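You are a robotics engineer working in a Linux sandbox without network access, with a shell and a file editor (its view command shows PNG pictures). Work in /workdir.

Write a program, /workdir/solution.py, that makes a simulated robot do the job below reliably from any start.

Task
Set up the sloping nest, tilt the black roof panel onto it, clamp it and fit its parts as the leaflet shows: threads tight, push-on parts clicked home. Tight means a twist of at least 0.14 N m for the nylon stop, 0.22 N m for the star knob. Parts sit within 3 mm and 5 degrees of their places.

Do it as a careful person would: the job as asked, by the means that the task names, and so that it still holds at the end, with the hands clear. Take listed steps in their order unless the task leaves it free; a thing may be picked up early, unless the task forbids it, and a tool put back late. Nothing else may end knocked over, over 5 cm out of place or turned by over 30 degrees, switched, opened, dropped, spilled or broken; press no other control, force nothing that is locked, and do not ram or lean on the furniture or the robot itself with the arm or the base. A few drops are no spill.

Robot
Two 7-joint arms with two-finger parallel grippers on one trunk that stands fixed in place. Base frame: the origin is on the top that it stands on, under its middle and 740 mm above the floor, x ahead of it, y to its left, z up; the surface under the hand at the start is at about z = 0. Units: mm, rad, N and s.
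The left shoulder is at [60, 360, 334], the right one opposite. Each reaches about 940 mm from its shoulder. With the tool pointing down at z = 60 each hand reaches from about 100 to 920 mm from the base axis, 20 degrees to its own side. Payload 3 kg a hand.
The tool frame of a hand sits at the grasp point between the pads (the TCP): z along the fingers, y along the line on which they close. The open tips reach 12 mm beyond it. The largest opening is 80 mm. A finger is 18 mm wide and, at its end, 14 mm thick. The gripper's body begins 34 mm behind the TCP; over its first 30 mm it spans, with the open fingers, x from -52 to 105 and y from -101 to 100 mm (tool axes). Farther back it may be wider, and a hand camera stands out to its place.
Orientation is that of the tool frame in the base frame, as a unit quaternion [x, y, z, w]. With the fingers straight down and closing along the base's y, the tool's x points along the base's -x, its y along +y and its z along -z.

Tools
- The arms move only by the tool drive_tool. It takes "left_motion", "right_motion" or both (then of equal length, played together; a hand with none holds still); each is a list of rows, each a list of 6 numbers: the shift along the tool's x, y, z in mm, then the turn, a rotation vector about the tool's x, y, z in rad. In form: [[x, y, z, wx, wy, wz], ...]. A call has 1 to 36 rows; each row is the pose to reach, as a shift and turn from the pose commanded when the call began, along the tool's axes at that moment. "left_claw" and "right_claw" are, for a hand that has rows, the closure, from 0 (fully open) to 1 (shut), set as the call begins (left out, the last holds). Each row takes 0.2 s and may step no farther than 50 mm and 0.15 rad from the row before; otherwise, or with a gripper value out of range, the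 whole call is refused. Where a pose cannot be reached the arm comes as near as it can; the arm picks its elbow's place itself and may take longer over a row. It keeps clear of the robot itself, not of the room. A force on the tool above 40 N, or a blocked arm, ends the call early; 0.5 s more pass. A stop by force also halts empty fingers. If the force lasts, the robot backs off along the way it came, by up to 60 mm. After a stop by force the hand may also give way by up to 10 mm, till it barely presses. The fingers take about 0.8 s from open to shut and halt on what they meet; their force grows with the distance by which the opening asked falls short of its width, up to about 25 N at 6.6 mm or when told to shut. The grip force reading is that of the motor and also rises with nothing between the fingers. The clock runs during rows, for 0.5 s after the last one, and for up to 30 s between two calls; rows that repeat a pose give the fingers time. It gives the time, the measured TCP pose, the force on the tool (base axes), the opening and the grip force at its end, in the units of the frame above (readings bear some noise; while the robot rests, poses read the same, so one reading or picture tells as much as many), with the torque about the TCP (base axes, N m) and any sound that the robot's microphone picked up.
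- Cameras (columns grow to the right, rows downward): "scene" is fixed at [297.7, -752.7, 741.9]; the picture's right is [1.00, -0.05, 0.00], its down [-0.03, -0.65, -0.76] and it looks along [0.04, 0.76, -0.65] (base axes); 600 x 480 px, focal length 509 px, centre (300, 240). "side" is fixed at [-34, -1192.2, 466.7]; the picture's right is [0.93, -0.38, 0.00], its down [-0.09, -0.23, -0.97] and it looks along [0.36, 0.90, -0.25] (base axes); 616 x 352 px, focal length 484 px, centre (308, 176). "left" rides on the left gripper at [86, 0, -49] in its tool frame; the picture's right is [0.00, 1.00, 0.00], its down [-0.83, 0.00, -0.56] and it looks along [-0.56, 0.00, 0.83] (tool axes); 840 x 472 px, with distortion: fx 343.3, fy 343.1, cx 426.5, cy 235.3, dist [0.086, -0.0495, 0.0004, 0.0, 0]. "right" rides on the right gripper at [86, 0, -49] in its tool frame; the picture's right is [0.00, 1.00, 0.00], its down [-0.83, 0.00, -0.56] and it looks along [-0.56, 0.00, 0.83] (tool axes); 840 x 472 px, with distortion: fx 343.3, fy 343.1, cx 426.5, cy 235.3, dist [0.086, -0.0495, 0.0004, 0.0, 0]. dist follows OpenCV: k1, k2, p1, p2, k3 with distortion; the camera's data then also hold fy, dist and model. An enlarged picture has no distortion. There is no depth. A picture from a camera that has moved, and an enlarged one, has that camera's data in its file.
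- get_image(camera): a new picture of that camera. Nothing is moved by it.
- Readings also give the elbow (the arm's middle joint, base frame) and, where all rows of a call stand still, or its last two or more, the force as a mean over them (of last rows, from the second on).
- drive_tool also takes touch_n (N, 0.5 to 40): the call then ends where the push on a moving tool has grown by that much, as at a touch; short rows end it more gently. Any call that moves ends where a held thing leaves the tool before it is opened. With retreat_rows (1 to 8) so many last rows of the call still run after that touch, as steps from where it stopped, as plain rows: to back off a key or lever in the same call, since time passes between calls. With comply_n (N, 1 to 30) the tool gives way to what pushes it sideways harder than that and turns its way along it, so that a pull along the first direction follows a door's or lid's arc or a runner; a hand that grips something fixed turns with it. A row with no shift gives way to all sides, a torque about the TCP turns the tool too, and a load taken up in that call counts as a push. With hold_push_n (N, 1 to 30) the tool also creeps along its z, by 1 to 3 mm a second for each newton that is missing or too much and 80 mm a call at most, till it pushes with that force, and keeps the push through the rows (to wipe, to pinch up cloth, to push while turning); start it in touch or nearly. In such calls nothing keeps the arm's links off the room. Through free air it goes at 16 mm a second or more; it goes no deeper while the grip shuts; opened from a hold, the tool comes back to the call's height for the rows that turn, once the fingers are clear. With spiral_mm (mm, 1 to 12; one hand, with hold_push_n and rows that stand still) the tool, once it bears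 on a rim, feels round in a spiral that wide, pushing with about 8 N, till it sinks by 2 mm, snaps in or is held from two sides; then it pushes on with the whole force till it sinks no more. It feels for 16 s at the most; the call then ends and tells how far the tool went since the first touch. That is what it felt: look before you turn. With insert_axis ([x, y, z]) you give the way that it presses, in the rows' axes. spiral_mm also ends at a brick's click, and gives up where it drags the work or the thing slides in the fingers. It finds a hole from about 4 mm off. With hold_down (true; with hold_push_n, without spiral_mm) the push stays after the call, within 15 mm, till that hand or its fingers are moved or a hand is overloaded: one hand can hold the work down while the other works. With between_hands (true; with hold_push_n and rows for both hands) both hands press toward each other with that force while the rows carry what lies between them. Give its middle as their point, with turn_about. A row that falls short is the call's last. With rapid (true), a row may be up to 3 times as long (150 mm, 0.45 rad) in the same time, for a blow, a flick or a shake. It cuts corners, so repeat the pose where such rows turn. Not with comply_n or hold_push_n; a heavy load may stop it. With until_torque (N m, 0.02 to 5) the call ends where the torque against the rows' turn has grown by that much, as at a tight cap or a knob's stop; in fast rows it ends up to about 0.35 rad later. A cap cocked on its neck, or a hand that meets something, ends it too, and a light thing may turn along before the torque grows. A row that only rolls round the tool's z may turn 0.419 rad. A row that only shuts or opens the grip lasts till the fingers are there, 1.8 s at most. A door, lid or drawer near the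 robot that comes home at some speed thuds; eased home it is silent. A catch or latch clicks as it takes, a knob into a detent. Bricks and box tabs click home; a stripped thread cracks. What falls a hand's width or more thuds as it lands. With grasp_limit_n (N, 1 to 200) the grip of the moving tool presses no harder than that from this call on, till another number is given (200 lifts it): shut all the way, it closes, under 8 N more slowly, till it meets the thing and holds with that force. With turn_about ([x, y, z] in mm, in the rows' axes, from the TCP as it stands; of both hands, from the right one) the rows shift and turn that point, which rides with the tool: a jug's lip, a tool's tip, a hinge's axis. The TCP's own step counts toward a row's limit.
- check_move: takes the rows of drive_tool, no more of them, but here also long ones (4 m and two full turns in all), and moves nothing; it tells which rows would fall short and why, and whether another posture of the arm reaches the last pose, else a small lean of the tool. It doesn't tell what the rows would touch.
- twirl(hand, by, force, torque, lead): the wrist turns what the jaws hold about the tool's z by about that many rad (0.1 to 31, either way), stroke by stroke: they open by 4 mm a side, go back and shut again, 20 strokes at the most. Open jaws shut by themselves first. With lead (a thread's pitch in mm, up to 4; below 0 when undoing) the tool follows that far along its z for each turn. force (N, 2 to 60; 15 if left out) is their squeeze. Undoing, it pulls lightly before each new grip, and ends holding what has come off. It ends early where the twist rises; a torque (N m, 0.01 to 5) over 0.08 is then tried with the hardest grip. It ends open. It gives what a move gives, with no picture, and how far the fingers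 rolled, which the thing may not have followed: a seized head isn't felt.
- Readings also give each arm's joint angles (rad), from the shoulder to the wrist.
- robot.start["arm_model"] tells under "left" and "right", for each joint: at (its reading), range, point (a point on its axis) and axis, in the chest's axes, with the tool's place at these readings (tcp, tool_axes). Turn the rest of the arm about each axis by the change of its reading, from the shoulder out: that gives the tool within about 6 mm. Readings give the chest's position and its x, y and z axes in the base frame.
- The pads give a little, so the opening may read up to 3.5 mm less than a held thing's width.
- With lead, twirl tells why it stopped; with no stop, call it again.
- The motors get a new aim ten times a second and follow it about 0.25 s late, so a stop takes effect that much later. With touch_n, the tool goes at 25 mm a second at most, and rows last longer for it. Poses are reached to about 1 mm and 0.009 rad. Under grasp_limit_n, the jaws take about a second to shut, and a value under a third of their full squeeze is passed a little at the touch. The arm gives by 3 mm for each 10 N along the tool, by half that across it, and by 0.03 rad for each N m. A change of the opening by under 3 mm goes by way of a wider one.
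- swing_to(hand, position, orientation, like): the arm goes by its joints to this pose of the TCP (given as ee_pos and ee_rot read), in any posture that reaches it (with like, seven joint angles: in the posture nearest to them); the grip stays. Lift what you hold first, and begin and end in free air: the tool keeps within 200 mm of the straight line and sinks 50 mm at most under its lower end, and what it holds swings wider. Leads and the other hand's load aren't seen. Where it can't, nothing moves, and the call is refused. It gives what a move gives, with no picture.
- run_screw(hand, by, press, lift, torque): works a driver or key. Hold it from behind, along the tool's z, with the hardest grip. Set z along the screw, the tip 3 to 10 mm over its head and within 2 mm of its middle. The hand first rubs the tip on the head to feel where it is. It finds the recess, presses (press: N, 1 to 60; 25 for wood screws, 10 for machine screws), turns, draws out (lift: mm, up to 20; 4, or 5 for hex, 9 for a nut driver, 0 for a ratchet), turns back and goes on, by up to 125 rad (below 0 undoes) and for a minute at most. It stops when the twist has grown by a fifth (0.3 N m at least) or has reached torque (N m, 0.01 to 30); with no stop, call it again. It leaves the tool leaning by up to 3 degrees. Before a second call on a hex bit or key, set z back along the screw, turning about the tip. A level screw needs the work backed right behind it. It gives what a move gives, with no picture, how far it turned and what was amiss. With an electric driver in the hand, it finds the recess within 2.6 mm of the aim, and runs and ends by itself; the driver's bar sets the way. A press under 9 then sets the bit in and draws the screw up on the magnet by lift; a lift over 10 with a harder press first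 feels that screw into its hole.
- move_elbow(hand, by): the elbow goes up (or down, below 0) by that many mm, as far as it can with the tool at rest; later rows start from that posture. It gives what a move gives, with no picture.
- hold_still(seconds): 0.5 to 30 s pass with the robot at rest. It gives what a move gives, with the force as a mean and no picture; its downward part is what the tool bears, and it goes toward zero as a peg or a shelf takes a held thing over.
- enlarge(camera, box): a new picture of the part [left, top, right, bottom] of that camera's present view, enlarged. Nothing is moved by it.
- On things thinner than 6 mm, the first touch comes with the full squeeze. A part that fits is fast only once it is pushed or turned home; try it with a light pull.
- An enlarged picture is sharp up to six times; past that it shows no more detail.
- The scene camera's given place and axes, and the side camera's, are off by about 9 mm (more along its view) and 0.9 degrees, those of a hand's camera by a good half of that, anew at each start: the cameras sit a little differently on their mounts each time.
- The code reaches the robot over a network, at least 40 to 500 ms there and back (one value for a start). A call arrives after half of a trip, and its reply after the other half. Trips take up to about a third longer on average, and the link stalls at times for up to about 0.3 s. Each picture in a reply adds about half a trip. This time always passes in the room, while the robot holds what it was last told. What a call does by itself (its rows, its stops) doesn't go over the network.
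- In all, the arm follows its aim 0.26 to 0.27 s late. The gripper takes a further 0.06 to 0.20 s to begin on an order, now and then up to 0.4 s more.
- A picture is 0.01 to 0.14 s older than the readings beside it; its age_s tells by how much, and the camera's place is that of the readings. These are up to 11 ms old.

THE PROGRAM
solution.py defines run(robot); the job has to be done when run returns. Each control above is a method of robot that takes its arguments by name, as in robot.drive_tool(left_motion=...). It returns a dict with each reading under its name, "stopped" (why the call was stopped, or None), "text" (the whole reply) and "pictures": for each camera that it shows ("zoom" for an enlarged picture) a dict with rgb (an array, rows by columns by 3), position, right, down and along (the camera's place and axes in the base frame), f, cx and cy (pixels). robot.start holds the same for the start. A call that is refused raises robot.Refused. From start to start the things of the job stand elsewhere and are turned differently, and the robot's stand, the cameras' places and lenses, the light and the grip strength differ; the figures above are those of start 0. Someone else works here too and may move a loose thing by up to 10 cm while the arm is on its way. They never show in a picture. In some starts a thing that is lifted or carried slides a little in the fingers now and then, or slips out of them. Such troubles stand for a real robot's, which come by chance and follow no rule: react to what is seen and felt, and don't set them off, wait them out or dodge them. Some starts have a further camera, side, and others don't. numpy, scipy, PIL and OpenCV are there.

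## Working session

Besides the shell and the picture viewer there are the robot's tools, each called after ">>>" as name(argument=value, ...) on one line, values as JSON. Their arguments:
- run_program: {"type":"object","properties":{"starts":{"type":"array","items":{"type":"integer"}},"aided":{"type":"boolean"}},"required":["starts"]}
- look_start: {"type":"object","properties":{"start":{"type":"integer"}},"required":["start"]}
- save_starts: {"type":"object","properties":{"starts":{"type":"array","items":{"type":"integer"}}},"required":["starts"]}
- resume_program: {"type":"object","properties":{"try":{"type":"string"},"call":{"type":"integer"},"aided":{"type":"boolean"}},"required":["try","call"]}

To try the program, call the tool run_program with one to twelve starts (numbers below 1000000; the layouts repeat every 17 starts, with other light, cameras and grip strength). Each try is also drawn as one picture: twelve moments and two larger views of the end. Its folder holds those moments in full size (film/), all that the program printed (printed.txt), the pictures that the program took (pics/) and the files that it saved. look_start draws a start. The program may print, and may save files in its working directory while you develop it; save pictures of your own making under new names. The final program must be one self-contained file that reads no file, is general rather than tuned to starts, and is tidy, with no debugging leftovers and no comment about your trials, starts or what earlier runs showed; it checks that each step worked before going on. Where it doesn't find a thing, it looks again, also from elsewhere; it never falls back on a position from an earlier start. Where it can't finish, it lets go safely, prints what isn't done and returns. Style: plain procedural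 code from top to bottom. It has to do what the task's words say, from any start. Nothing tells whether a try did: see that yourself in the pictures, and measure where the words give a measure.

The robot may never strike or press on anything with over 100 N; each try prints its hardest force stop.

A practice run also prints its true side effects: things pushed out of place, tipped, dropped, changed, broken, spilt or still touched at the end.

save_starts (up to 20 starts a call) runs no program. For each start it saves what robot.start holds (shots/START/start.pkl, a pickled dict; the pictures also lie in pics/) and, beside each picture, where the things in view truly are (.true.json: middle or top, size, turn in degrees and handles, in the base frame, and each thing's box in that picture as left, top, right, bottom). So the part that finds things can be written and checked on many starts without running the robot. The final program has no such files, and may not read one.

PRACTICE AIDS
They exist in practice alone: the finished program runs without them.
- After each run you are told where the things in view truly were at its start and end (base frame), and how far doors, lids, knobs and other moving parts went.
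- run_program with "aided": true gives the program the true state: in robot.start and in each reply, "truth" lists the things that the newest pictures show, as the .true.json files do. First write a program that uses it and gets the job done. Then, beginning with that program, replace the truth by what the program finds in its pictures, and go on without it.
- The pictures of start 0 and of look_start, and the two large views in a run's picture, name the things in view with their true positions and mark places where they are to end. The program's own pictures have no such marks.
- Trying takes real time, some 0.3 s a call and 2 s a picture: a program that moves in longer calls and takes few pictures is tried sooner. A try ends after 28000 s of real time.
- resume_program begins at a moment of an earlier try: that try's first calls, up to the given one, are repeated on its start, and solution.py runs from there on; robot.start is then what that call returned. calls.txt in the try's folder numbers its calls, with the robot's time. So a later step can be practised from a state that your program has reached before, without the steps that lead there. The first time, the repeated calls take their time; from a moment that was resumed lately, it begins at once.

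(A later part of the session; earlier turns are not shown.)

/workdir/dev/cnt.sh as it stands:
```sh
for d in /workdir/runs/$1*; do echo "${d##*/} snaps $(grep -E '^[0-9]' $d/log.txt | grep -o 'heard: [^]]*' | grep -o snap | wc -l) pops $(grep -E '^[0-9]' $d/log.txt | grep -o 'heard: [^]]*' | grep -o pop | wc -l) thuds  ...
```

>>> run_program(starts=[409,415,422,426,432,439,376,379,380,382,385,386])

```text
start 409: the program ran to its end; ended at 1935 s after 741 calls; force stops 0; side effects: none; picture: runs/036_start409/film.png
truly, at the start (base frame, mm): black roof panel middle [345.0, 555.0, 46.0], turned 0.0 degrees; clamp bar middle [203.0, -20.0, 7.0], turned -121.0 degrees; rail slider middle [296.0, -157.0, 18.0], turned -80.0 degrees; clamp bar middle [138.0, -40.0, 7.0], turned -99.0 degrees; rail slider middle [351.0, -264.0, 18.0], turned -94.0 degrees; rest pad middle [211.0, 398.0, 11.0], turned -74.0 degrees; rest pad middle [220.0, 305.0, 11.0], turned -91.0 degrees; rest pad middle [220.0, 224.0, 11.0], turned -84.0 degrees; rest pad middle [154.0, 152.0, 11.0], turned -89.0 degrees; nylon stop middle [217.0, 86.0, 26.0], turned -113.0 degrees; nylon stop middle [118.0, 103.0, 26.0], turned -104.0 degrees; star knob middle [269.0, -56.0, 15.0], turned -74.0 degrees; rail buffer middle [318.0, -24.0, 17.0], turned -95.0 degrees; drain spout middle [456.0, -17.0, 17.0], turned -93.0 degrees; star knob middle [231.0, -134.0, 15.0], turned -80.0 degrees; rail buffer middle [320.0, -119.0, 17.0], turned -65.0 degrees
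truly, at the end (base frame, mm): black roof panel middle [360.0, 201.0, 145.0], turned -90.0 degrees; clamp bar middle [358.0, 376.0, 148.0], turned 90.0 degrees; rail slider middle [315.0, 312.0, 135.0], turned -90.0 degrees; clamp bar middle [358.0, 25.0, 148.0], turned -90.0 degrees; rail slider middle [316.0, 92.0, 135.0], turned 90.0 degrees; rest pad middle [319.0, 310.0, 97.0], turned -152.0 degrees; rest pad middle [319.0, 90.0, 97.0], turned -129.0 degrees; rest pad middle [423.0, 90.0, 157.0], turned -67.0 degrees; rest pad middle [423.0, 310.0, 157.0], turned -99.0 degrees; nylon stop middle [262.0, 130.0, 81.0], turned -68.0 degrees; nylon stop middle [262.0, 270.0, 81.0], turned -123.0 degrees; star knob middle [348.0, 376.0, 167.0], turned -56.0 degrees; rail buffer middle [290.0, 91.0, 119.0], turned 74.0 degrees; drain spout middle [292.0, 135.0, 120.0], turned 9.0 degrees; star knob middle [348.0, 24.0, 167.0], turned -108.0 degrees; rail buffer middle [290.0, 311.0, 119.0], turned -177.0 degrees
The module is built.

start 415: the program ran to its end; ended at 2117 s after 701 calls; force stops 0; side effects: none; picture: runs/036_start415/film.png
truly, at the start (base frame, mm): black roof panel middle [345.0, 555.0, 46.0], turned 0.0 degrees; clamp bar middle [223.0, -51.0, 7.0], turned -94.0 degrees; rail slider middle [332.0, -187.0, 18.0], turned -96.0 degrees; clamp bar middle [110.0, -98.0, 7.0], turned -94.0 degrees; rail slider middle [450.0, -292.0, 18.0], turned -70.0 degrees; rest pad middle [202.0, 413.0, 11.0], turned -83.0 degrees; rest pad middle [174.0, 298.0, 11.0], turned -122.0 degrees; rest pad middle [238.0, 339.0, 11.0], turned -113.0 degrees; rest pad middle [238.0, 182.0, 11.0], turned -57.0 degrees; nylon stop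 middle [158.0, 96.0, 26.0], turned -61.0 degrees; nylon stop middle [183.0, 29.0, 26.0], turned -57.0 degrees; star knob middle [275.0, -36.0, 15.0], turned -90.0 degrees; rail buffer middle [360.0, -73.0, 17.0], turned -81.0 degrees; drain spout middle [308.0, -87.0, 17.0], turned -57.0 degrees; star knob middle [189.0, -147.0, 15.0], turned -119.0 degrees; rail buffer middle [435.0, -68.0, 17.0], turned -85.0 degrees
truly, at the end (base frame, mm): black roof panel middle [360.0, 201.0, 145.0], turned -90.0 degrees; clamp bar middle [358.0, 26.0, 148.0], turned -89.0 degrees; rail slider middle [316.0, 91.0, 135.0], turned 90.0 degrees; clamp bar middle [358.0, 375.0, 148.0], turned 89.0 degrees; rail slider middle [315.0, 312.0, 135.0], turned 90.0 degrees; rest pad middle [319.0, 310.0, 97.0], turned -27.0 degrees; rest pad middle [319.0, 90.0, 97.0], turned -80.0 degrees; rest pad middle [423.0, 90.0, 157.0], turned 178.0 degrees; rest pad middle [423.0, 310.0, 157.0], turned -63.0 degrees; nylon stop middle [262.0, 270.0, 81.0], turned -104.0 degrees; nylon stop middle [262.0, 130.0, 81.0], turned 47.0 degrees; star knob middle [348.0, 24.0, 167.0], turned -55.0 degrees; rail buffer middle [290.0, 91.0, 119.0], turned -45.0 degrees; drain spout middle [292.0, 267.0, 120.0], turned -75.0 degrees; star knob middle [348.0, 376.0, 167.0], turned -176.0 degrees; rail buffer middle [290.0, 311.0, 119.0], turned -64.0 degrees
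pick failed rest pad
The module is built.

start 422: the program ran to its end; ended at 2053 s after 687 calls; force stops 0; side effects: none; picture: runs/036_start422/film.png
truly, at the start (base frame, mm): black roof panel middle [345.0, 555.0, 46.0], turned 0.0 degrees; clamp bar middle [193.0, -63.0, 7.0], turned -71.0 degrees; rail slider middle [295.0, -167.0, 18.0], turned -63.0 degrees; rail slider middle [348.0, -274.0, 18.0], turned -108.0 degrees; rest pad middle [140.0, 253.0, 11.0], turned -107.0 degrees; rest pad middle [220.0, 411.0, 11.0], turned -113.0 degrees; rest pad middle [211.0, 306.0, 11.0], turned -121.0 degrees; rest pad middle [222.0, 237.0, 11.0], turned -82.0 degrees; nylon stop middle [144.0, 179.0, 26.0], turned -80.0 degrees; nylon stop middle [189.0, 121.0, 26.0], turned -92.0 degrees; star knob middle [177.0, 29.0, 15.0], turned -88.0 degrees; rail buffer middle [318.0, -22.0, 17.0], turned -122.0 degrees; drain spout middle [263.0, -32.0, 17.0], turned -116.0 degrees; star knob middle [251.0, -91.0, 15.0], turned -124.0 degrees; rail buffer middle [343.0, -87.0, 17.0], turned -108.0 degrees; drain spout middle [497.0, -145.0, 17.0], turned -85.0 degrees
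truly, at the end (base frame, mm): black roof panel middle [360.0, 201.0, 145.0], turned -90.0 degrees; clamp bar middle [358.0, 375.0, 148.0], turned 90.0 degrees; rail slider middle [315.0, 311.0, 135.0], turned -90.0 degrees; clamp bar middle [358.0, 24.0, 148.0], turned -90.0 degrees; rail slider middle [316.0, 92.0, 135.0], turned 90.0 degrees; rest pad middle [423.0, 90.0, 157.0], turned -47.0 degrees; rest pad middle [319.0, 90.0, 97.0], turned 98.0 degrees; rest pad middle [319.0, 310.0, 97.0], turned -91.0 degrees; rest pad middle [423.0, 310.0, 157.0], turned -81.0 degrees; nylon stop middle [262.0, 270.0, 81.0], turned -16.0 degrees; nylon stop middle [262.0, 130.0, 81.0], turned -67.0 degrees; star knob middle [348.0, 376.0, 167.0], turned 120.0 degrees; rail buffer middle [290.0, 91.0, 119.0], turned 57.0 degrees; drain spout middle [292.0, 135.0, 120.0], turned 42.0 degrees; star knob middle [348.0, 24.0, 167.0], turned -168.0 degrees; rail buffer middle [290.0, 311.0, 119.0], turned -122.0 degrees
pick failed rest pad
The module is built.

start 426: the program ran to its end; ended at 1970 s after 710 calls; force stops 0; side effects: none; picture: runs/036_start426/film.png
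truly, at the start (base frame, mm): black roof panel middle [345.0, 555.0, 46.0], turned 0.0 degrees; clamp bar middle [203.0, -20.0, 7.0], turned -121.0 degrees; rail slider middle [296.0, -157.0, 18.0], turned -80.0 degrees; clamp bar middle [138.0, -40.0, 7.0], turned -99.0 degrees; rail slider middle [351.0, -264.0, 18.0], turned -94.0 degrees; rest pad middle [211.0, 398.0, 11.0], turned -74.0 degrees; rest pad middle [220.0, 305.0, 11.0], turned -91.0 degrees; rest pad middle [220.0, 224.0, 11.0], turned -84.0 degrees; rest pad middle [154.0, 152.0, 11.0], turned -89.0 degrees; nylon stop middle [217.0, 86.0, 26.0], turned -113.0 degrees; nylon stop middle [118.0, 103.0, 26.0], turned -104.0 degrees; star knob middle [269.0, -56.0, 15.0], turned -74.0 degrees; rail buffer middle [318.0, -24.0, 17.0], turned -95.0 degrees; drain spout middle [456.0, -17.0, 17.0], turned -93.0 degrees; star knob middle [231.0, -134.0, 15.0], turned -80.0 degrees; rail buffer middle [320.0, -119.0, 17.0], turned -65.0 degrees
truly, at the end (base frame, mm): black roof panel middle [360.0, 201.0, 145.0], turned -90.0 degrees; clamp bar middle [358.0, 376.0, 148.0], turned 90.0 degrees; rail slider middle [315.0, 311.0, 135.0], turned -90.0 degrees; clamp bar middle [358.0, 25.0, 148.0], turned -90.0 degrees; rail slider middle [315.0, 91.0, 135.0], turned 90.0 degrees; rest pad middle [319.0, 310.0, 97.0], turned -171.0 degrees; rest pad middle [319.0, 90.0, 97.0], turned -85.0 degrees; rest pad middle [423.0, 90.0, 157.0], turned -67.0 degrees; rest pad middle [423.0, 310.0, 157.0], turned -101.0 degrees; nylon stop middle [262.0, 130.0, 81.0], turned -70.0 degrees; nylon stop middle [262.0, 270.0, 81.0], turned -121.0 degrees; star knob middle [348.0, 376.0, 167.0], turned -112.0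 degrees; rail buffer middle [290.0, 91.0, 119.0], turned 80.0 degrees; drain spout middle [292.0, 135.0, 120.0], turned 32.0 degrees; star knob middle [348.0, 24.0, 167.0], turned -109.0 degrees; rail buffer middle [290.0, 311.0, 119.0], turned 170.0 degrees
The module is built.

start 432: the program ran to its end; ended at 2078 s after 760 calls; force stops 0; side effects: none; picture: runs/036_start432/film.png
truly, at the start (base frame, mm): black roof panel middle [345.0, 555.0, 46.0], turned 0.0 degrees; clamp bar middle [223.0, -51.0, 7.0], turned -94.0 degrees; rail slider middle [332.0, -187.0, 18.0], turned -96.0 degrees; clamp bar middle [110.0, -98.0, 7.0], turned -94.0 degrees; rail slider middle [450.0, -292.0, 18.0], turned -70.0 degrees; rest pad middle [202.0, 413.0, 11.0], turned -83.0 degrees; rest pad middle [174.0, 298.0, 11.0], turned -122.0 degrees; rest pad middle [238.0, 339.0, 11.0], turned -113.0 degrees; rest pad middle [238.0, 182.0, 11.0], turned -57.0 degrees; nylon stop middle [158.0, 96.0, 26.0], turned -61.0 degrees; nylon stop middle [183.0, 29.0, 26.0], turned -57.0 degrees; star knob middle [275.0, -36.0, 15.0], turned -90.0 degrees; rail buffer middle [360.0, -73.0, 17.0], turned -81.0 degrees; drain spout middle [308.0, -87.0, 17.0], turned -57.0 degrees; star knob middle [189.0, -147.0, 15.0], turned -119.0 degrees; rail buffer middle [435.0, -68.0, 17.0], turned -85.0 degrees
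truly, at the end (base frame, mm): black roof panel middle [360.0, 201.0, 145.0], turned -90.0 degrees; clamp bar middle [358.0, 25.0, 148.0], turned -90.0 degrees; rail slider middle [315.0, 92.0, 135.0], turned -90.0 degrees; clamp bar middle [358.0, 376.0, 148.0], turned 90.0 degrees; rail slider middle [315.0, 312.0, 135.0], turned 90.0 degrees; rest pad middle [319.0, 90.0, 97.0], turned -63.0 degrees; rest pad middle [423.0, 90.0, 157.0], turned -35.0 degrees; rest pad middle [319.0, 310.0, 97.0], turned -103.0 degrees; rest pad middle [423.0, 310.0, 157.0], turned -60.0 degrees; nylon stop middle [262.0, 270.0, 81.0], turned -103.0 degrees; nylon stop middle [262.0, 130.0, 81.0], turned 39.0 degrees; star knob middle [348.0, 24.0, 167.0], turned -55.0 degrees; rail buffer middle [290.0, 91.0, 119.0], turned -43.0 degrees; drain spout middle [292.0, 267.0, 120.0], turned 60.0 degrees; star knob middle [348.0, 376.0, 167.0], turned 168.0 degrees; rail buffer middle [290.0, 311.0, 119.0], turned -67.0 degrees
not fastened rail slider
pick failed drain spout
pick failed control box
The module is built.

start 439: the program ran to its end; ended at 1926 s after 707 calls; force stops 0; side effects: none; picture: runs/036_start439/film.png
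truly, at the start (base frame, mm): black roof panel middle [345.0, 555.0, 46.0], turned 0.0 degrees; clamp bar middle [193.0, -63.0, 7.0], turned -71.0 degrees; rail slider middle [295.0, -167.0, 18.0], turned -63.0 degrees; clamp bar middle [76.0, -54.0, 7.0], turned -83.0 degrees; rail slider middle [348.0, -274.0, 18.0], turned -108.0 degrees; rest pad middle [140.0, 253.0, 11.0], turned -107.0 degrees; rest pad middle [220.0, 411.0, 11.0], turned -113.0 degrees; rest pad middle [211.0, 306.0, 11.0], turned -121.0 degrees; rest pad middle [222.0, 237.0, 11.0], turned -82.0 degrees; nylon stop middle [144.0, 179.0, 26.0], turned -80.0 degrees; nylon stop middle [189.0, 121.0, 26.0], turned -92.0 degrees; star knob middle [177.0, 29.0, 15.0], turned -88.0 degrees; rail buffer middle [318.0, -22.0, 17.0], turned -122.0 degrees; drain spout middle [263.0, -32.0, 17.0], turned -116.0 degrees; star knob middle [251.0, -91.0, 15.0], turned -124.0 degrees; rail buffer middle [343.0, -87.0, 17.0], turned -108.0 degrees
truly, at the end (base frame, mm): black roof panel middle [360.0, 201.0, 145.0], turned -90.0 degrees; clamp bar middle [358.0, 376.0, 148.0], turned 90.0 degrees; rail slider middle [316.0, 312.0, 135.0], turned -90.0 degrees; clamp bar middle [358.0, 24.0, 148.0], turned -90.0 degrees; rail slider middle [315.0, 92.0, 135.0], turned 90.0 degrees; rest pad middle [319.0, 310.0, 97.0], turned -120.0 degrees; rest pad middle [319.0, 90.0, 97.0], turned -151.0 degrees; rest pad middle [423.0, 90.0, 157.0], turned -89.0 degrees; rest pad middle [423.0, 310.0, 157.0], turned -78.0 degrees; nylon stop middle [262.0, 270.0, 81.0], turned 3.0 degrees; nylon stop middle [262.0, 130.0, 81.0], turned -1.0 degrees; star knob middle [348.0, 376.0, 167.0], turned 125.0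 degrees; rail buffer middle [290.0, 91.0, 119.0], turned 59.0 degrees; drain spout middle [292.0, 135.0, 120.0], turned 46.0 degrees; star knob middle [348.0, 24.0, 167.0], turned -170.0 degrees; rail buffer middle [290.0, 311.0, 119.0], turned -114.0 degrees
not fastened nylon stop
not fastened nylon stop
The module is built.

start 376: the program ran to its end; ended at 1762 s after 584 calls; force stops 0; side effects: none; picture: runs/036_start376/film.png
truly, at the start (base frame, mm): black roof panel middle [395.0, 405.0, 46.0], turned 0.0 degrees; clamp bar middle [187.0, -177.0, 7.0], turned -100.0 degrees; rail slider middle [376.0, -323.0, 18.0], turned -103.0 degrees; clamp bar middle [191.0, -254.0, 7.0], turned -82.0 degrees; rail slider middle [298.0, -379.0, 18.0], turned -101.0 degrees; rest pad middle [295.0, 88.0, 11.0], turned -78.0 degrees; rest pad middle [267.0, 242.0, 11.0], turned -66.0 degrees; rest pad middle [210.0, 144.0, 11.0], turned -81.0 degrees; rest pad middle [259.0, 37.0, 11.0], turned -71.0 degrees; nylon stop middle [254.0, -36.0, 26.0], turned -57.0 degrees; nylon stop middle [197.0, -43.0, 26.0], turned -80.0 degrees; star knob middle [220.0, -98.0, 15.0], turned -68.0 degrees; rail buffer middle [302.0, -144.0, 17.0], turned -92.0 degrees; drain spout middle [477.0, -174.0, 17.0], turned -64.0 degrees; star knob middle [301.0, -248.0, 15.0], turned -69.0 degrees; rail buffer middle [389.0, -278.0, 17.0], turned -125.0 degrees
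truly, at the end (base frame, mm): black roof panel middle [410.0, 49.0, 145.0], turned -90.0 degrees; clamp bar middle [408.0, 226.0, 148.0], turned 90.0 degrees; rail slider middle [365.0, 160.0, 135.0], turned 90.0 degrees; clamp bar middle [408.0, -125.0, 148.0], turned -89.0 degrees; rail slider middle [366.0, -61.0, 135.0], turned 90.0 degrees; rest pad middle [369.0, 160.0, 97.0], turned -78.0 degrees; rest pad middle [473.0, -60.0, 157.0], turned -95.0 degrees; rest pad middle [473.0, 160.0, 157.0], turned -94.0 degrees; rest pad middle [369.0, -60.0, 97.0], turned 55.0 degrees; nylon stop middle [312.0, 120.0, 81.0], turned -25.0 degrees; nylon stop middle [312.0, -20.0, 81.0], turned -71.0 degrees; star knob middle [398.0, 226.0, 167.0], turned -108.0 degrees; rail buffer middle [340.0, -61.0, 119.0], turned -2.0 degrees; drain spout middle [342.0, 115.0, 120.0], turned -54.0 degrees; star knob middle [398.0, -126.0, 167.0], turned -107.0 degrees; rail buffer middle [340.0, 159.0, 119.0], turned 103.0 degrees
pick failed motor
The module is built.

start 379: the program ran to its end; ended at 1823 s after 638 calls; force stops 0; side effects: none; picture: runs/036_start379/film.png
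truly, at the start (base frame, mm): black roof panel middle [395.0, 405.0, 46.0], turned 0.0 degrees; clamp bar middle [297.0, -108.0, 7.0], turned -114.0 degrees; rail slider middle [345.0, -355.0, 18.0], turned -104.0 degrees; clamp bar middle [228.0, -324.0, 7.0], turned -84.0 degrees; rail slider middle [425.0, -375.0, 18.0], turned -111.0 degrees; rest pad middle [272.0, 195.0, 11.0], turned -80.0 degrees; rest pad middle [184.0, 49.0, 11.0], turned -116.0 degrees; rest pad middle [267.0, 145.0, 11.0], turned -71.0 degrees; rest pad middle [288.0, 61.0, 11.0], turned -110.0 degrees; nylon stop middle [270.0, -29.0, 26.0], turned -117.0 degrees; nylon stop middle [225.0, -127.0, 26.0], turned -115.0 degrees; star knob middle [295.0, -191.0, 15.0], turned -104.0 degrees; rail buffer middle [364.0, -183.0, 17.0], turned -109.0 degrees; drain spout middle [452.0, -208.0, 17.0], turned -70.0 degrees; star knob middle [328.0, -296.0, 15.0], turned -100.0 degrees; rail buffer middle [373.0, -300.0, 17.0], turned -80.0 degrees
truly, at the end (base frame, mm): black roof panel middle [410.0, 50.0, 145.0], turned -90.0 degrees; clamp bar middle [408.0, -126.0, 148.0], turned -89.0 degrees; rail slider middle [365.0, -61.0, 135.0], turned 90.0 degrees; clamp bar middle [408.0, 226.0, 148.0], turned 90.0 degrees; rail slider middle [366.0, 159.0, 135.0], turned -90.0 degrees; rest pad middle [473.0, -60.0, 157.0], turned -17.0 degrees; rest pad middle [473.0, 160.0, 157.0], turned -128.0 degrees; rest pad middle [369.0, 160.0, 97.0], turned -62.0 degrees; nylon stop middle [312.0, 120.0, 81.0], turned -73.0 degrees; nylon stop middle [312.0, -20.0, 81.0], turned -175.0 degrees; star knob middle [398.0, -126.0, 167.0], turned -170.0 degrees; rail buffer middle [340.0, -60.0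, 119.0], turned 62.0 degrees; drain spout middle [342.0, -16.0, 120.0], turned 58.0 degrees; star knob middle [398.0, 226.0, 167.0], turned 8.0 degrees; rail buffer middle [340.0, 160.0, 119.0], turned 137.0 degrees; drain spout middle [342.0, 116.0, 120.0], turned 6.0 degrees
pick failed rest pad
The module is built.

start 380: the program ran to its end; ended at 1517 s after 583 calls; force stops 0; side effects: none; picture: runs/036_start380/film.png
truly, at the start (base frame, mm): black roof panel middle [395.0, 505.0, 46.0], turned 0.0 degrees; clamp bar middle [203.0, -51.0, 7.0], turned -92.0 degrees; rail slider middle [251.0, -193.0, 18.0], turned -77.0 degrees; clamp bar middle [248.0, -110.0, 7.0], turned -95.0 degrees; rail slider middle [337.0, -320.0, 18.0], turned -100.0 degrees; rest pad middle [285.0, 325.0, 11.0], turned -120.0 degrees; rest pad middle [223.0, 274.0, 11.0], turned -80.0 degrees; rest pad middle [197.0, 208.0, 11.0], turned -113.0 degrees; rest pad middle [226.0, 121.0, 11.0], turned -123.0 degrees; nylon stop middle [376.0, -66.0, 26.0], turned -93.0 degrees; nylon stop middle [293.0, 75.0, 26.0], turned -92.0 degrees; star knob middle [290.0, -28.0, 15.0], turned -108.0 degrees; rail buffer middle [405.0, -104.0, 17.0], turned -105.0 degrees; drain spout middle [400.0, -151.0, 17.0], turned -121.0 degrees; star knob middle [334.0, -178.0, 15.0], turned -70.0 degrees; rail buffer middle [329.0, -128.0, 17.0], turned -60.0 degrees
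truly, at the end (base frame, mm): black roof panel middle [410.0, 151.0, 145.0], turned -90.0 degrees; clamp bar middle [408.0, 326.0, 148.0], turned 90.0 degrees; rail slider middle [366.0, 40.0, 135.0], turned -90.0 degrees; clamp bar middle [408.0, -26.0, 148.0], turned -90.0 degrees; rail slider middle [365.0, 261.0, 135.0], turned 90.0 degrees; rest pad middle [369.0, 40.0, 97.0], turned -26.0 degrees; rest pad middle [369.0, 260.0, 97.0], turned -76.0 degrees; rest pad middle [473.0, 260.0, 157.0], turned -122.0 degrees; rest pad middle [473.0, 40.0, 157.0], turned -103.0 degrees; nylon stop middle [312.0, 80.0, 81.0], turned 44.0 degrees; nylon stop middle [312.0, 220.0, 81.0], turned -64.0 degrees; star knob middle [398.0, -26.0, 167.0], turned -107.0 degrees; rail buffer middle [340.0, 41.0, 119.0], turned -108.0 degrees; drain spout middle [342.0, 85.0, 120.0], turned -58.0 degrees; star knob middle [398.0, 326.0, 167.0], turned -107.0 degrees; rail buffer middle [340.0, 261.0, 119.0], turned -58.0 degrees
pick failed rest pad
The module is built.

start 382: the program ran to its end; ended at 1838 s after 646 calls; force stops 0; side effects: none; picture: runs/036_start382/film.png
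truly, at the start (base frame, mm): black roof panel middle [395.0, 505.0, 46.0], turned 0.0 degrees; clamp bar middle [270.0, -103.0, 7.0], turned -115.0 degrees; rail slider middle [351.0, -227.0, 18.0], turned -99.0 degrees; clamp bar middle [220.0, -236.0, 7.0], turned -107.0 degrees; rail slider middle [437.0, -320.0, 18.0], turned -108.0 degrees; rest pad middle [156.0, 244.0, 11.0], turned -124.0 degrees; rest pad middle [289.0, 346.0, 11.0], turned -72.0 degrees; rest pad middle [303.0, 115.0, 11.0], turned -80.0 degrees; rest pad middle [192.0, 182.0, 11.0], turned -85.0 degrees; nylon stop middle [199.0, 129.0, 26.0], turned -82.0 degrees; nylon stop middle [282.0, -30.0, 26.0], turned -78.0 degrees; star knob middle [204.0, -31.0, 15.0], turned -81.0 degrees; rail buffer middle [396.0, -112.0, 17.0], turned -127.0 degrees; drain spout middle [455.0, -103.0, 17.0], turned -108.0 degrees; star knob middle [281.0, -208.0, 15.0], turned -101.0 degrees; rail buffer middle [497.0, -106.0, 17.0], turned -110.0 degrees
truly, at the end (base frame, mm): black roof panel middle [410.0, 151.0, 145.0], turned -90.0 degrees; clamp bar middle [408.0, 325.0, 148.0], turned 90.0 degrees; rail slider middle [365.0, 41.0, 135.0], turned 90.0 degrees; clamp bar middle [408.0, -25.0, 148.0], turned -90.0 degrees; rail slider middle [365.0, 262.0, 135.0], turned -90.0 degrees; rest pad middle [473.0, 40.0, 157.0], turned -90.0 degrees; rest pad middle [369.0, 260.0, 97.0], turned -28.0 degrees; rest pad middle [369.0, 40.0, 97.0], turned -92.0 degrees; nylon stop middle [312.0, 220.0, 81.0], turned -90.0 degrees; nylon stop middle [312.0, 80.0, 81.0], turned 41.0 degrees; star knob middle [398.0, 326.0, 167.0], turned -108.0 degrees; rail buffer middle [340.0, 261.0, 119.0], turned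 -122.0 degrees; drain spout middle [342.0, 85.0, 120.0], turned 10.0 degrees; star knob middle [398.0, -26.0, 167.0], turned -108.0 degrees; rail buffer middle [340.0, 41.0, 119.0], turned 69.0 degrees; drain spout middle [342.0, 217.0, 120.0], turned 103.0 degrees
pick failed rest pad
The module is built.

start 385: the program ran to its end; ended at 1610 s after 602 calls; force stops 0; side effects: none; picture: runs/036_start385/film.png
truly, at the start (base frame, mm): black roof panel middle [395.0, 405.0, 46.0], turned 0.0 degrees; clamp bar middle [211.0, -212.0, 7.0], turned -71.0 degrees; rail slider middle [427.0, -308.0, 18.0], turned -92.0 degrees; clamp bar middle [251.0, -325.0, 7.0], turned -112.0 degrees; rail slider middle [377.0, -372.0, 18.0], turned -79.0 degrees; rest pad middle [213.0, 193.0, 11.0], turned -93.0 degrees; rest pad middle [301.0, 138.0, 11.0], turned -87.0 degrees; rest pad middle [284.0, 71.0, 11.0], turned -128.0 degrees; rest pad middle [293.0, -45.0, 11.0], turned -61.0 degrees; nylon stop middle [346.0, -168.0, 26.0], turned -89.0 degrees; nylon stop middle [164.0, -72.0, 26.0], turned -102.0 degrees; star knob middle [289.0, -217.0, 15.0], turned -85.0 degrees; rail buffer middle [290.0, -167.0, 17.0], turned -110.0 degrees; drain spout middle [337.0, -210.0, 17.0], turned -104.0 degrees; star knob middle [308.0, -322.0, 15.0], turned -104.0 degrees; rail buffer middle [381.0, -224.0, 17.0], turned -92.0 degrees
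truly, at the end (base frame, mm): black roof panel middle [410.0, 50.0, 145.0], turned -90.0 degrees; clamp bar middle [408.0, 226.0, 148.0], turned 90.0 degrees; rail slider middle [365.0, 160.0, 135.0], turned -90.0 degrees; clamp bar middle [408.0, -126.0, 148.0], turned -89.0 degrees; rail slider middle [365.0, -61.0, 135.0], turned 90.0 degrees; rest pad middle [473.0, 160.0, 157.0], turned -115.0 degrees; rest pad middle [473.0, -60.0, 157.0], turned -59.0 degrees; rest pad middle [369.0, 160.0, 97.0], turned -27.0 degrees; nylon stop middle [312.0, -20.0, 81.0], turned -87.0 degrees; nylon stop middle [312.0, 120.0, 81.0], turned -76.0 degrees; star knob middle [398.0, -126.0, 167.0], turned -168.0 degrees; rail buffer middle [340.0, 160.0, 119.0], turned -67.0 degrees; drain spout middle [342.0, -16.0, 120.0], turned 34.0 degrees; star knob middle [398.0, 226.0, 167.0], turned 9.0 degrees; rail buffer middle [340.0, -60.0, 119.0], turned -117.0 degrees; drain spout middle [342.0, 116.0, 120.0], turned 98.0 degrees
pick failed drain spout
The module is built.

start 386: the program ran to its end; ended at 1968 s after 702 calls; force stops 0; side effects: none; picture: runs/036_start386/film.png
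truly, at the start (base frame, mm): black roof panel middle [395.0, 455.0, 46.0], turned 0.0 degrees; clamp bar middle [177.0, -83.0, 7.0], turned -54.0 degrees; rail slider middle [434.0, -264.0, 18.0], turned -71.0 degrees; clamp bar middle [212.0, -210.0, 7.0], turned -91.0 degrees; rail slider middle [412.0, -384.0, 18.0], turned -62.0 degrees; rest pad middle [216.0, 299.0, 11.0], turned -122.0 degrees; rest pad middle [295.0, 214.0, 11.0], turned -108.0 degrees; rest pad middle [295.0, 7.0, 11.0], turned -95.0 degrees; rest pad middle [249.0, 136.0, 11.0], turned -79.0 degrees; nylon stop middle [301.0, 101.0, 26.0], turned -121.0 degrees; nylon stop middle [256.0, -105.0, 26.0], turned -129.0 degrees; star knob middle [339.0, -179.0, 15.0], turned -119.0 degrees; rail buffer middle [299.0, -64.0, 17.0], turned -94.0 degrees; drain spout middle [438.0, -130.0, 17.0], turned -88.0 degrees; star knob middle [265.0, -218.0, 15.0], turned -93.0 degrees; rail buffer middle [306.0, -106.0, 17.0], turned -94.0 degrees
truly, at the end (base frame, mm): black roof panel middle [410.0, 101.0, 145.0], turned -90.0 degrees; clamp bar middle [408.0, 276.0, 148.0], turned 90.0 degrees; rail slider middle [365.0, 211.0, 135.0], turned -90.0 degrees; clamp bar middle [408.0, -76.0, 148.0], turned -90.0 degrees; rail slider middle [365.0, -9.0, 135.0], turned 90.0 degrees; rest pad middle [369.0, 210.0, 97.0], turned -115.0 degrees; rest pad middle [369.0, -10.0, 97.0], turned -139.0 degrees; rest pad middle [473.0, 210.0, 157.0], turned -14.0 degrees; nylon stop middle [312.0, 30.0, 81.0], turned -161.0 degrees; nylon stop middle [312.0, 170.0, 81.0], turned -102.0 degrees; star knob middle [398.0, 276.0, 167.0], turned -114.0 degrees; rail buffer middle [340.0, -9.0, 119.0],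 turned 169.0 degrees; drain spout middle [342.0, 35.0, 120.0], turned 52.0 degrees; star knob middle [398.0, -76.0, 167.0], turned -110.0 degrees; rail buffer middle [340.0, 211.0, 119.0], turned -26.0 degrees; drain spout middle [342.0, 167.0, 120.0], turned 67.0 degrees
pick failed rail buffer
pick failed rail buffer
pick failed control box
The module is built.
```

```bash
cd /workdir && cat mk.sh && ./mk.sh final && wc solution.py && python -m pyflakes solution.py; diff -r src src_036 && echo same; grep -n -i -E "debug|trial|start [0-9]|earlier|imwrite|open\(|pickle|truth" solution.py
```

```text
#!/bin/bash
# usage: mk.sh test_file   (dev build)   |  mk.sh final
cd /workdir/src
if [ "$1" = final ]; then cat [0-9]_*.py > ../solution.py; else cat [0-9]_*.py $1 debug.py > ../solution.py; fi
python -m py_compile ../solution.py && python -m pyflakes ../solution.py 2>/dev/null | head
 1927 12700 99390 solution.py
same
python3.13: No module named pyflakes
```

```bash
cd /workdir && bash dev/cnt.sh 036; cat dev/fin.py | head -60
```

```text
036_start376 snaps 10 pops 0 thuds 0 torque 8
036_start379 snaps 10 pops 0 thuds 0 torque 8
036_start380 snaps 10 pops 0 thuds 0 torque 8
036_start382 snaps 10 pops 0 thuds 0 torque 8
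036_start385 snaps 10 pops 0 thuds 0 torque 8
036_start386 snaps 10 pops 0 thuds 0 torque 8
036_start409 snaps 10 pops 0 thuds 0 torque 8
036_start415 snaps 10 pops 0 thuds 0 torque 8
036_start422 snaps 10 pops 0 thuds 0 torque 8
036_start426 snaps 10 pops 0 thuds 0 torque 8
036_start432 snaps 10 pops 0 thuds 0 torque 8
036_start439 snaps 10 pops 0 thuds 0 torque 8
"""NNN: re-measure the last two pictures of final-build runs"""
exec(open('/workdir/dev/off.py').read().split("if __name")[0])
def load(f):
    j=json.load(open(f)); j['rgb']=cv2.imread(f[:-4]+'png')[:,:,::-1].copy(); j['eye']=camera_pose(j)
    j.update(hand=f,tool=shift(0,0,3000),width=80); return develop(j)
FOOT={**dict.fromkeys((0,2,5,11,16),(430,50)),**dict.fromkeys((12,13,15),(430,100)),**dict.fromkeys((3,6,8),(430,150)),**dict.fromkeys((4,9,10),(380,100)),**dict.fromkeys((1,7,14),(380,200))}
def setup(d):
    s=int(d.split('start')[1]); nest=shift(*FOOT[s%17],0)@NEST_RISE
    job.clear(); job.update(nest=nest,panel=nest@PANEL_PLACE,loose=[],grey={},bearers=shift(0,2000,0))
    job['fitted']=[dict(kind=k,pose=nest@p) for k,p in NEST_STEPS+CLAMP_STEPS]+[dict(kind=k,pose=job['panel']@p) for k,p in PANEL_STEPS]
    ps=[load(f) for f in sorted(glob.glob(d+'/pics/*_zoom.json'),key=lambda f:int(os.path.basename(f).split('_')[0]))[-2:]]
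    for p in ps:
        P=job['panel']; g=likely_poses(PANEL,[shift(0,0,z)@P for z in range(-18,19,6)],grid((1,0,0),21,(0,1,0),21,2),p,2,3)
        pose,sup=fit_panel(g,[p],(20,20,20,3,3,3)); p['eye']=P@inv(pose)@p['eye']; p['sup']=sup
        job['grey'][p['hand']]=np.median(sample(p,p['rgb'],moved(nest,[(x,y,0) for x in (-110,-90,-70,70,90,110) for y in (-195,-190,190,195)])),0)
    return ps
def matches(part,ps):
    kind,place,screens=part['kind'],part['pose'],screens_at(middle_of(part),part)
    return np.array([fit_part(kind,[place@shift(0,0,h)@turn('z',s) for s in (range(0,60,10) if kind=='star knob' else (0,))],ps,(1,1,0.05,0.2,0.2,3),place,screens)[1] for h in (0,4,7,10,13)])
if __name__=='__main__':
  ims=[]
  for d in sorted(glob.glob('/workdir/runs/%s*'%sys.argv[1])):
    ps=setup(d); out=[]
    for part in job['fitted'][4:]:
        m=matches(part,ps)
        if part['kind'] in sys.argv[2:] or m[0]<0.55 or m[1:].max()>m[0]+0.05: out.append('%s %s'%(part['kind'],m))
    print(d[-12:],[round(p['sup'],2) for p in ps],*out)
    px=project(ps[0],moved(job['nest'],NEST['cloud'])); a,b=np.maximum(px.min(0),0).astype(int),px.max(0).astype(int)
    im=cv2.resize(ps[0]['rgb'][a[1]:b[1],a[0]:b[0],::-1],(600,380))[::-1,::-1].copy(); cv2.putText(im,d[-3:],(5,20),0,0.7,(0,255,255),2); ims.append(im)
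  montage(ims,3,0.8)
```

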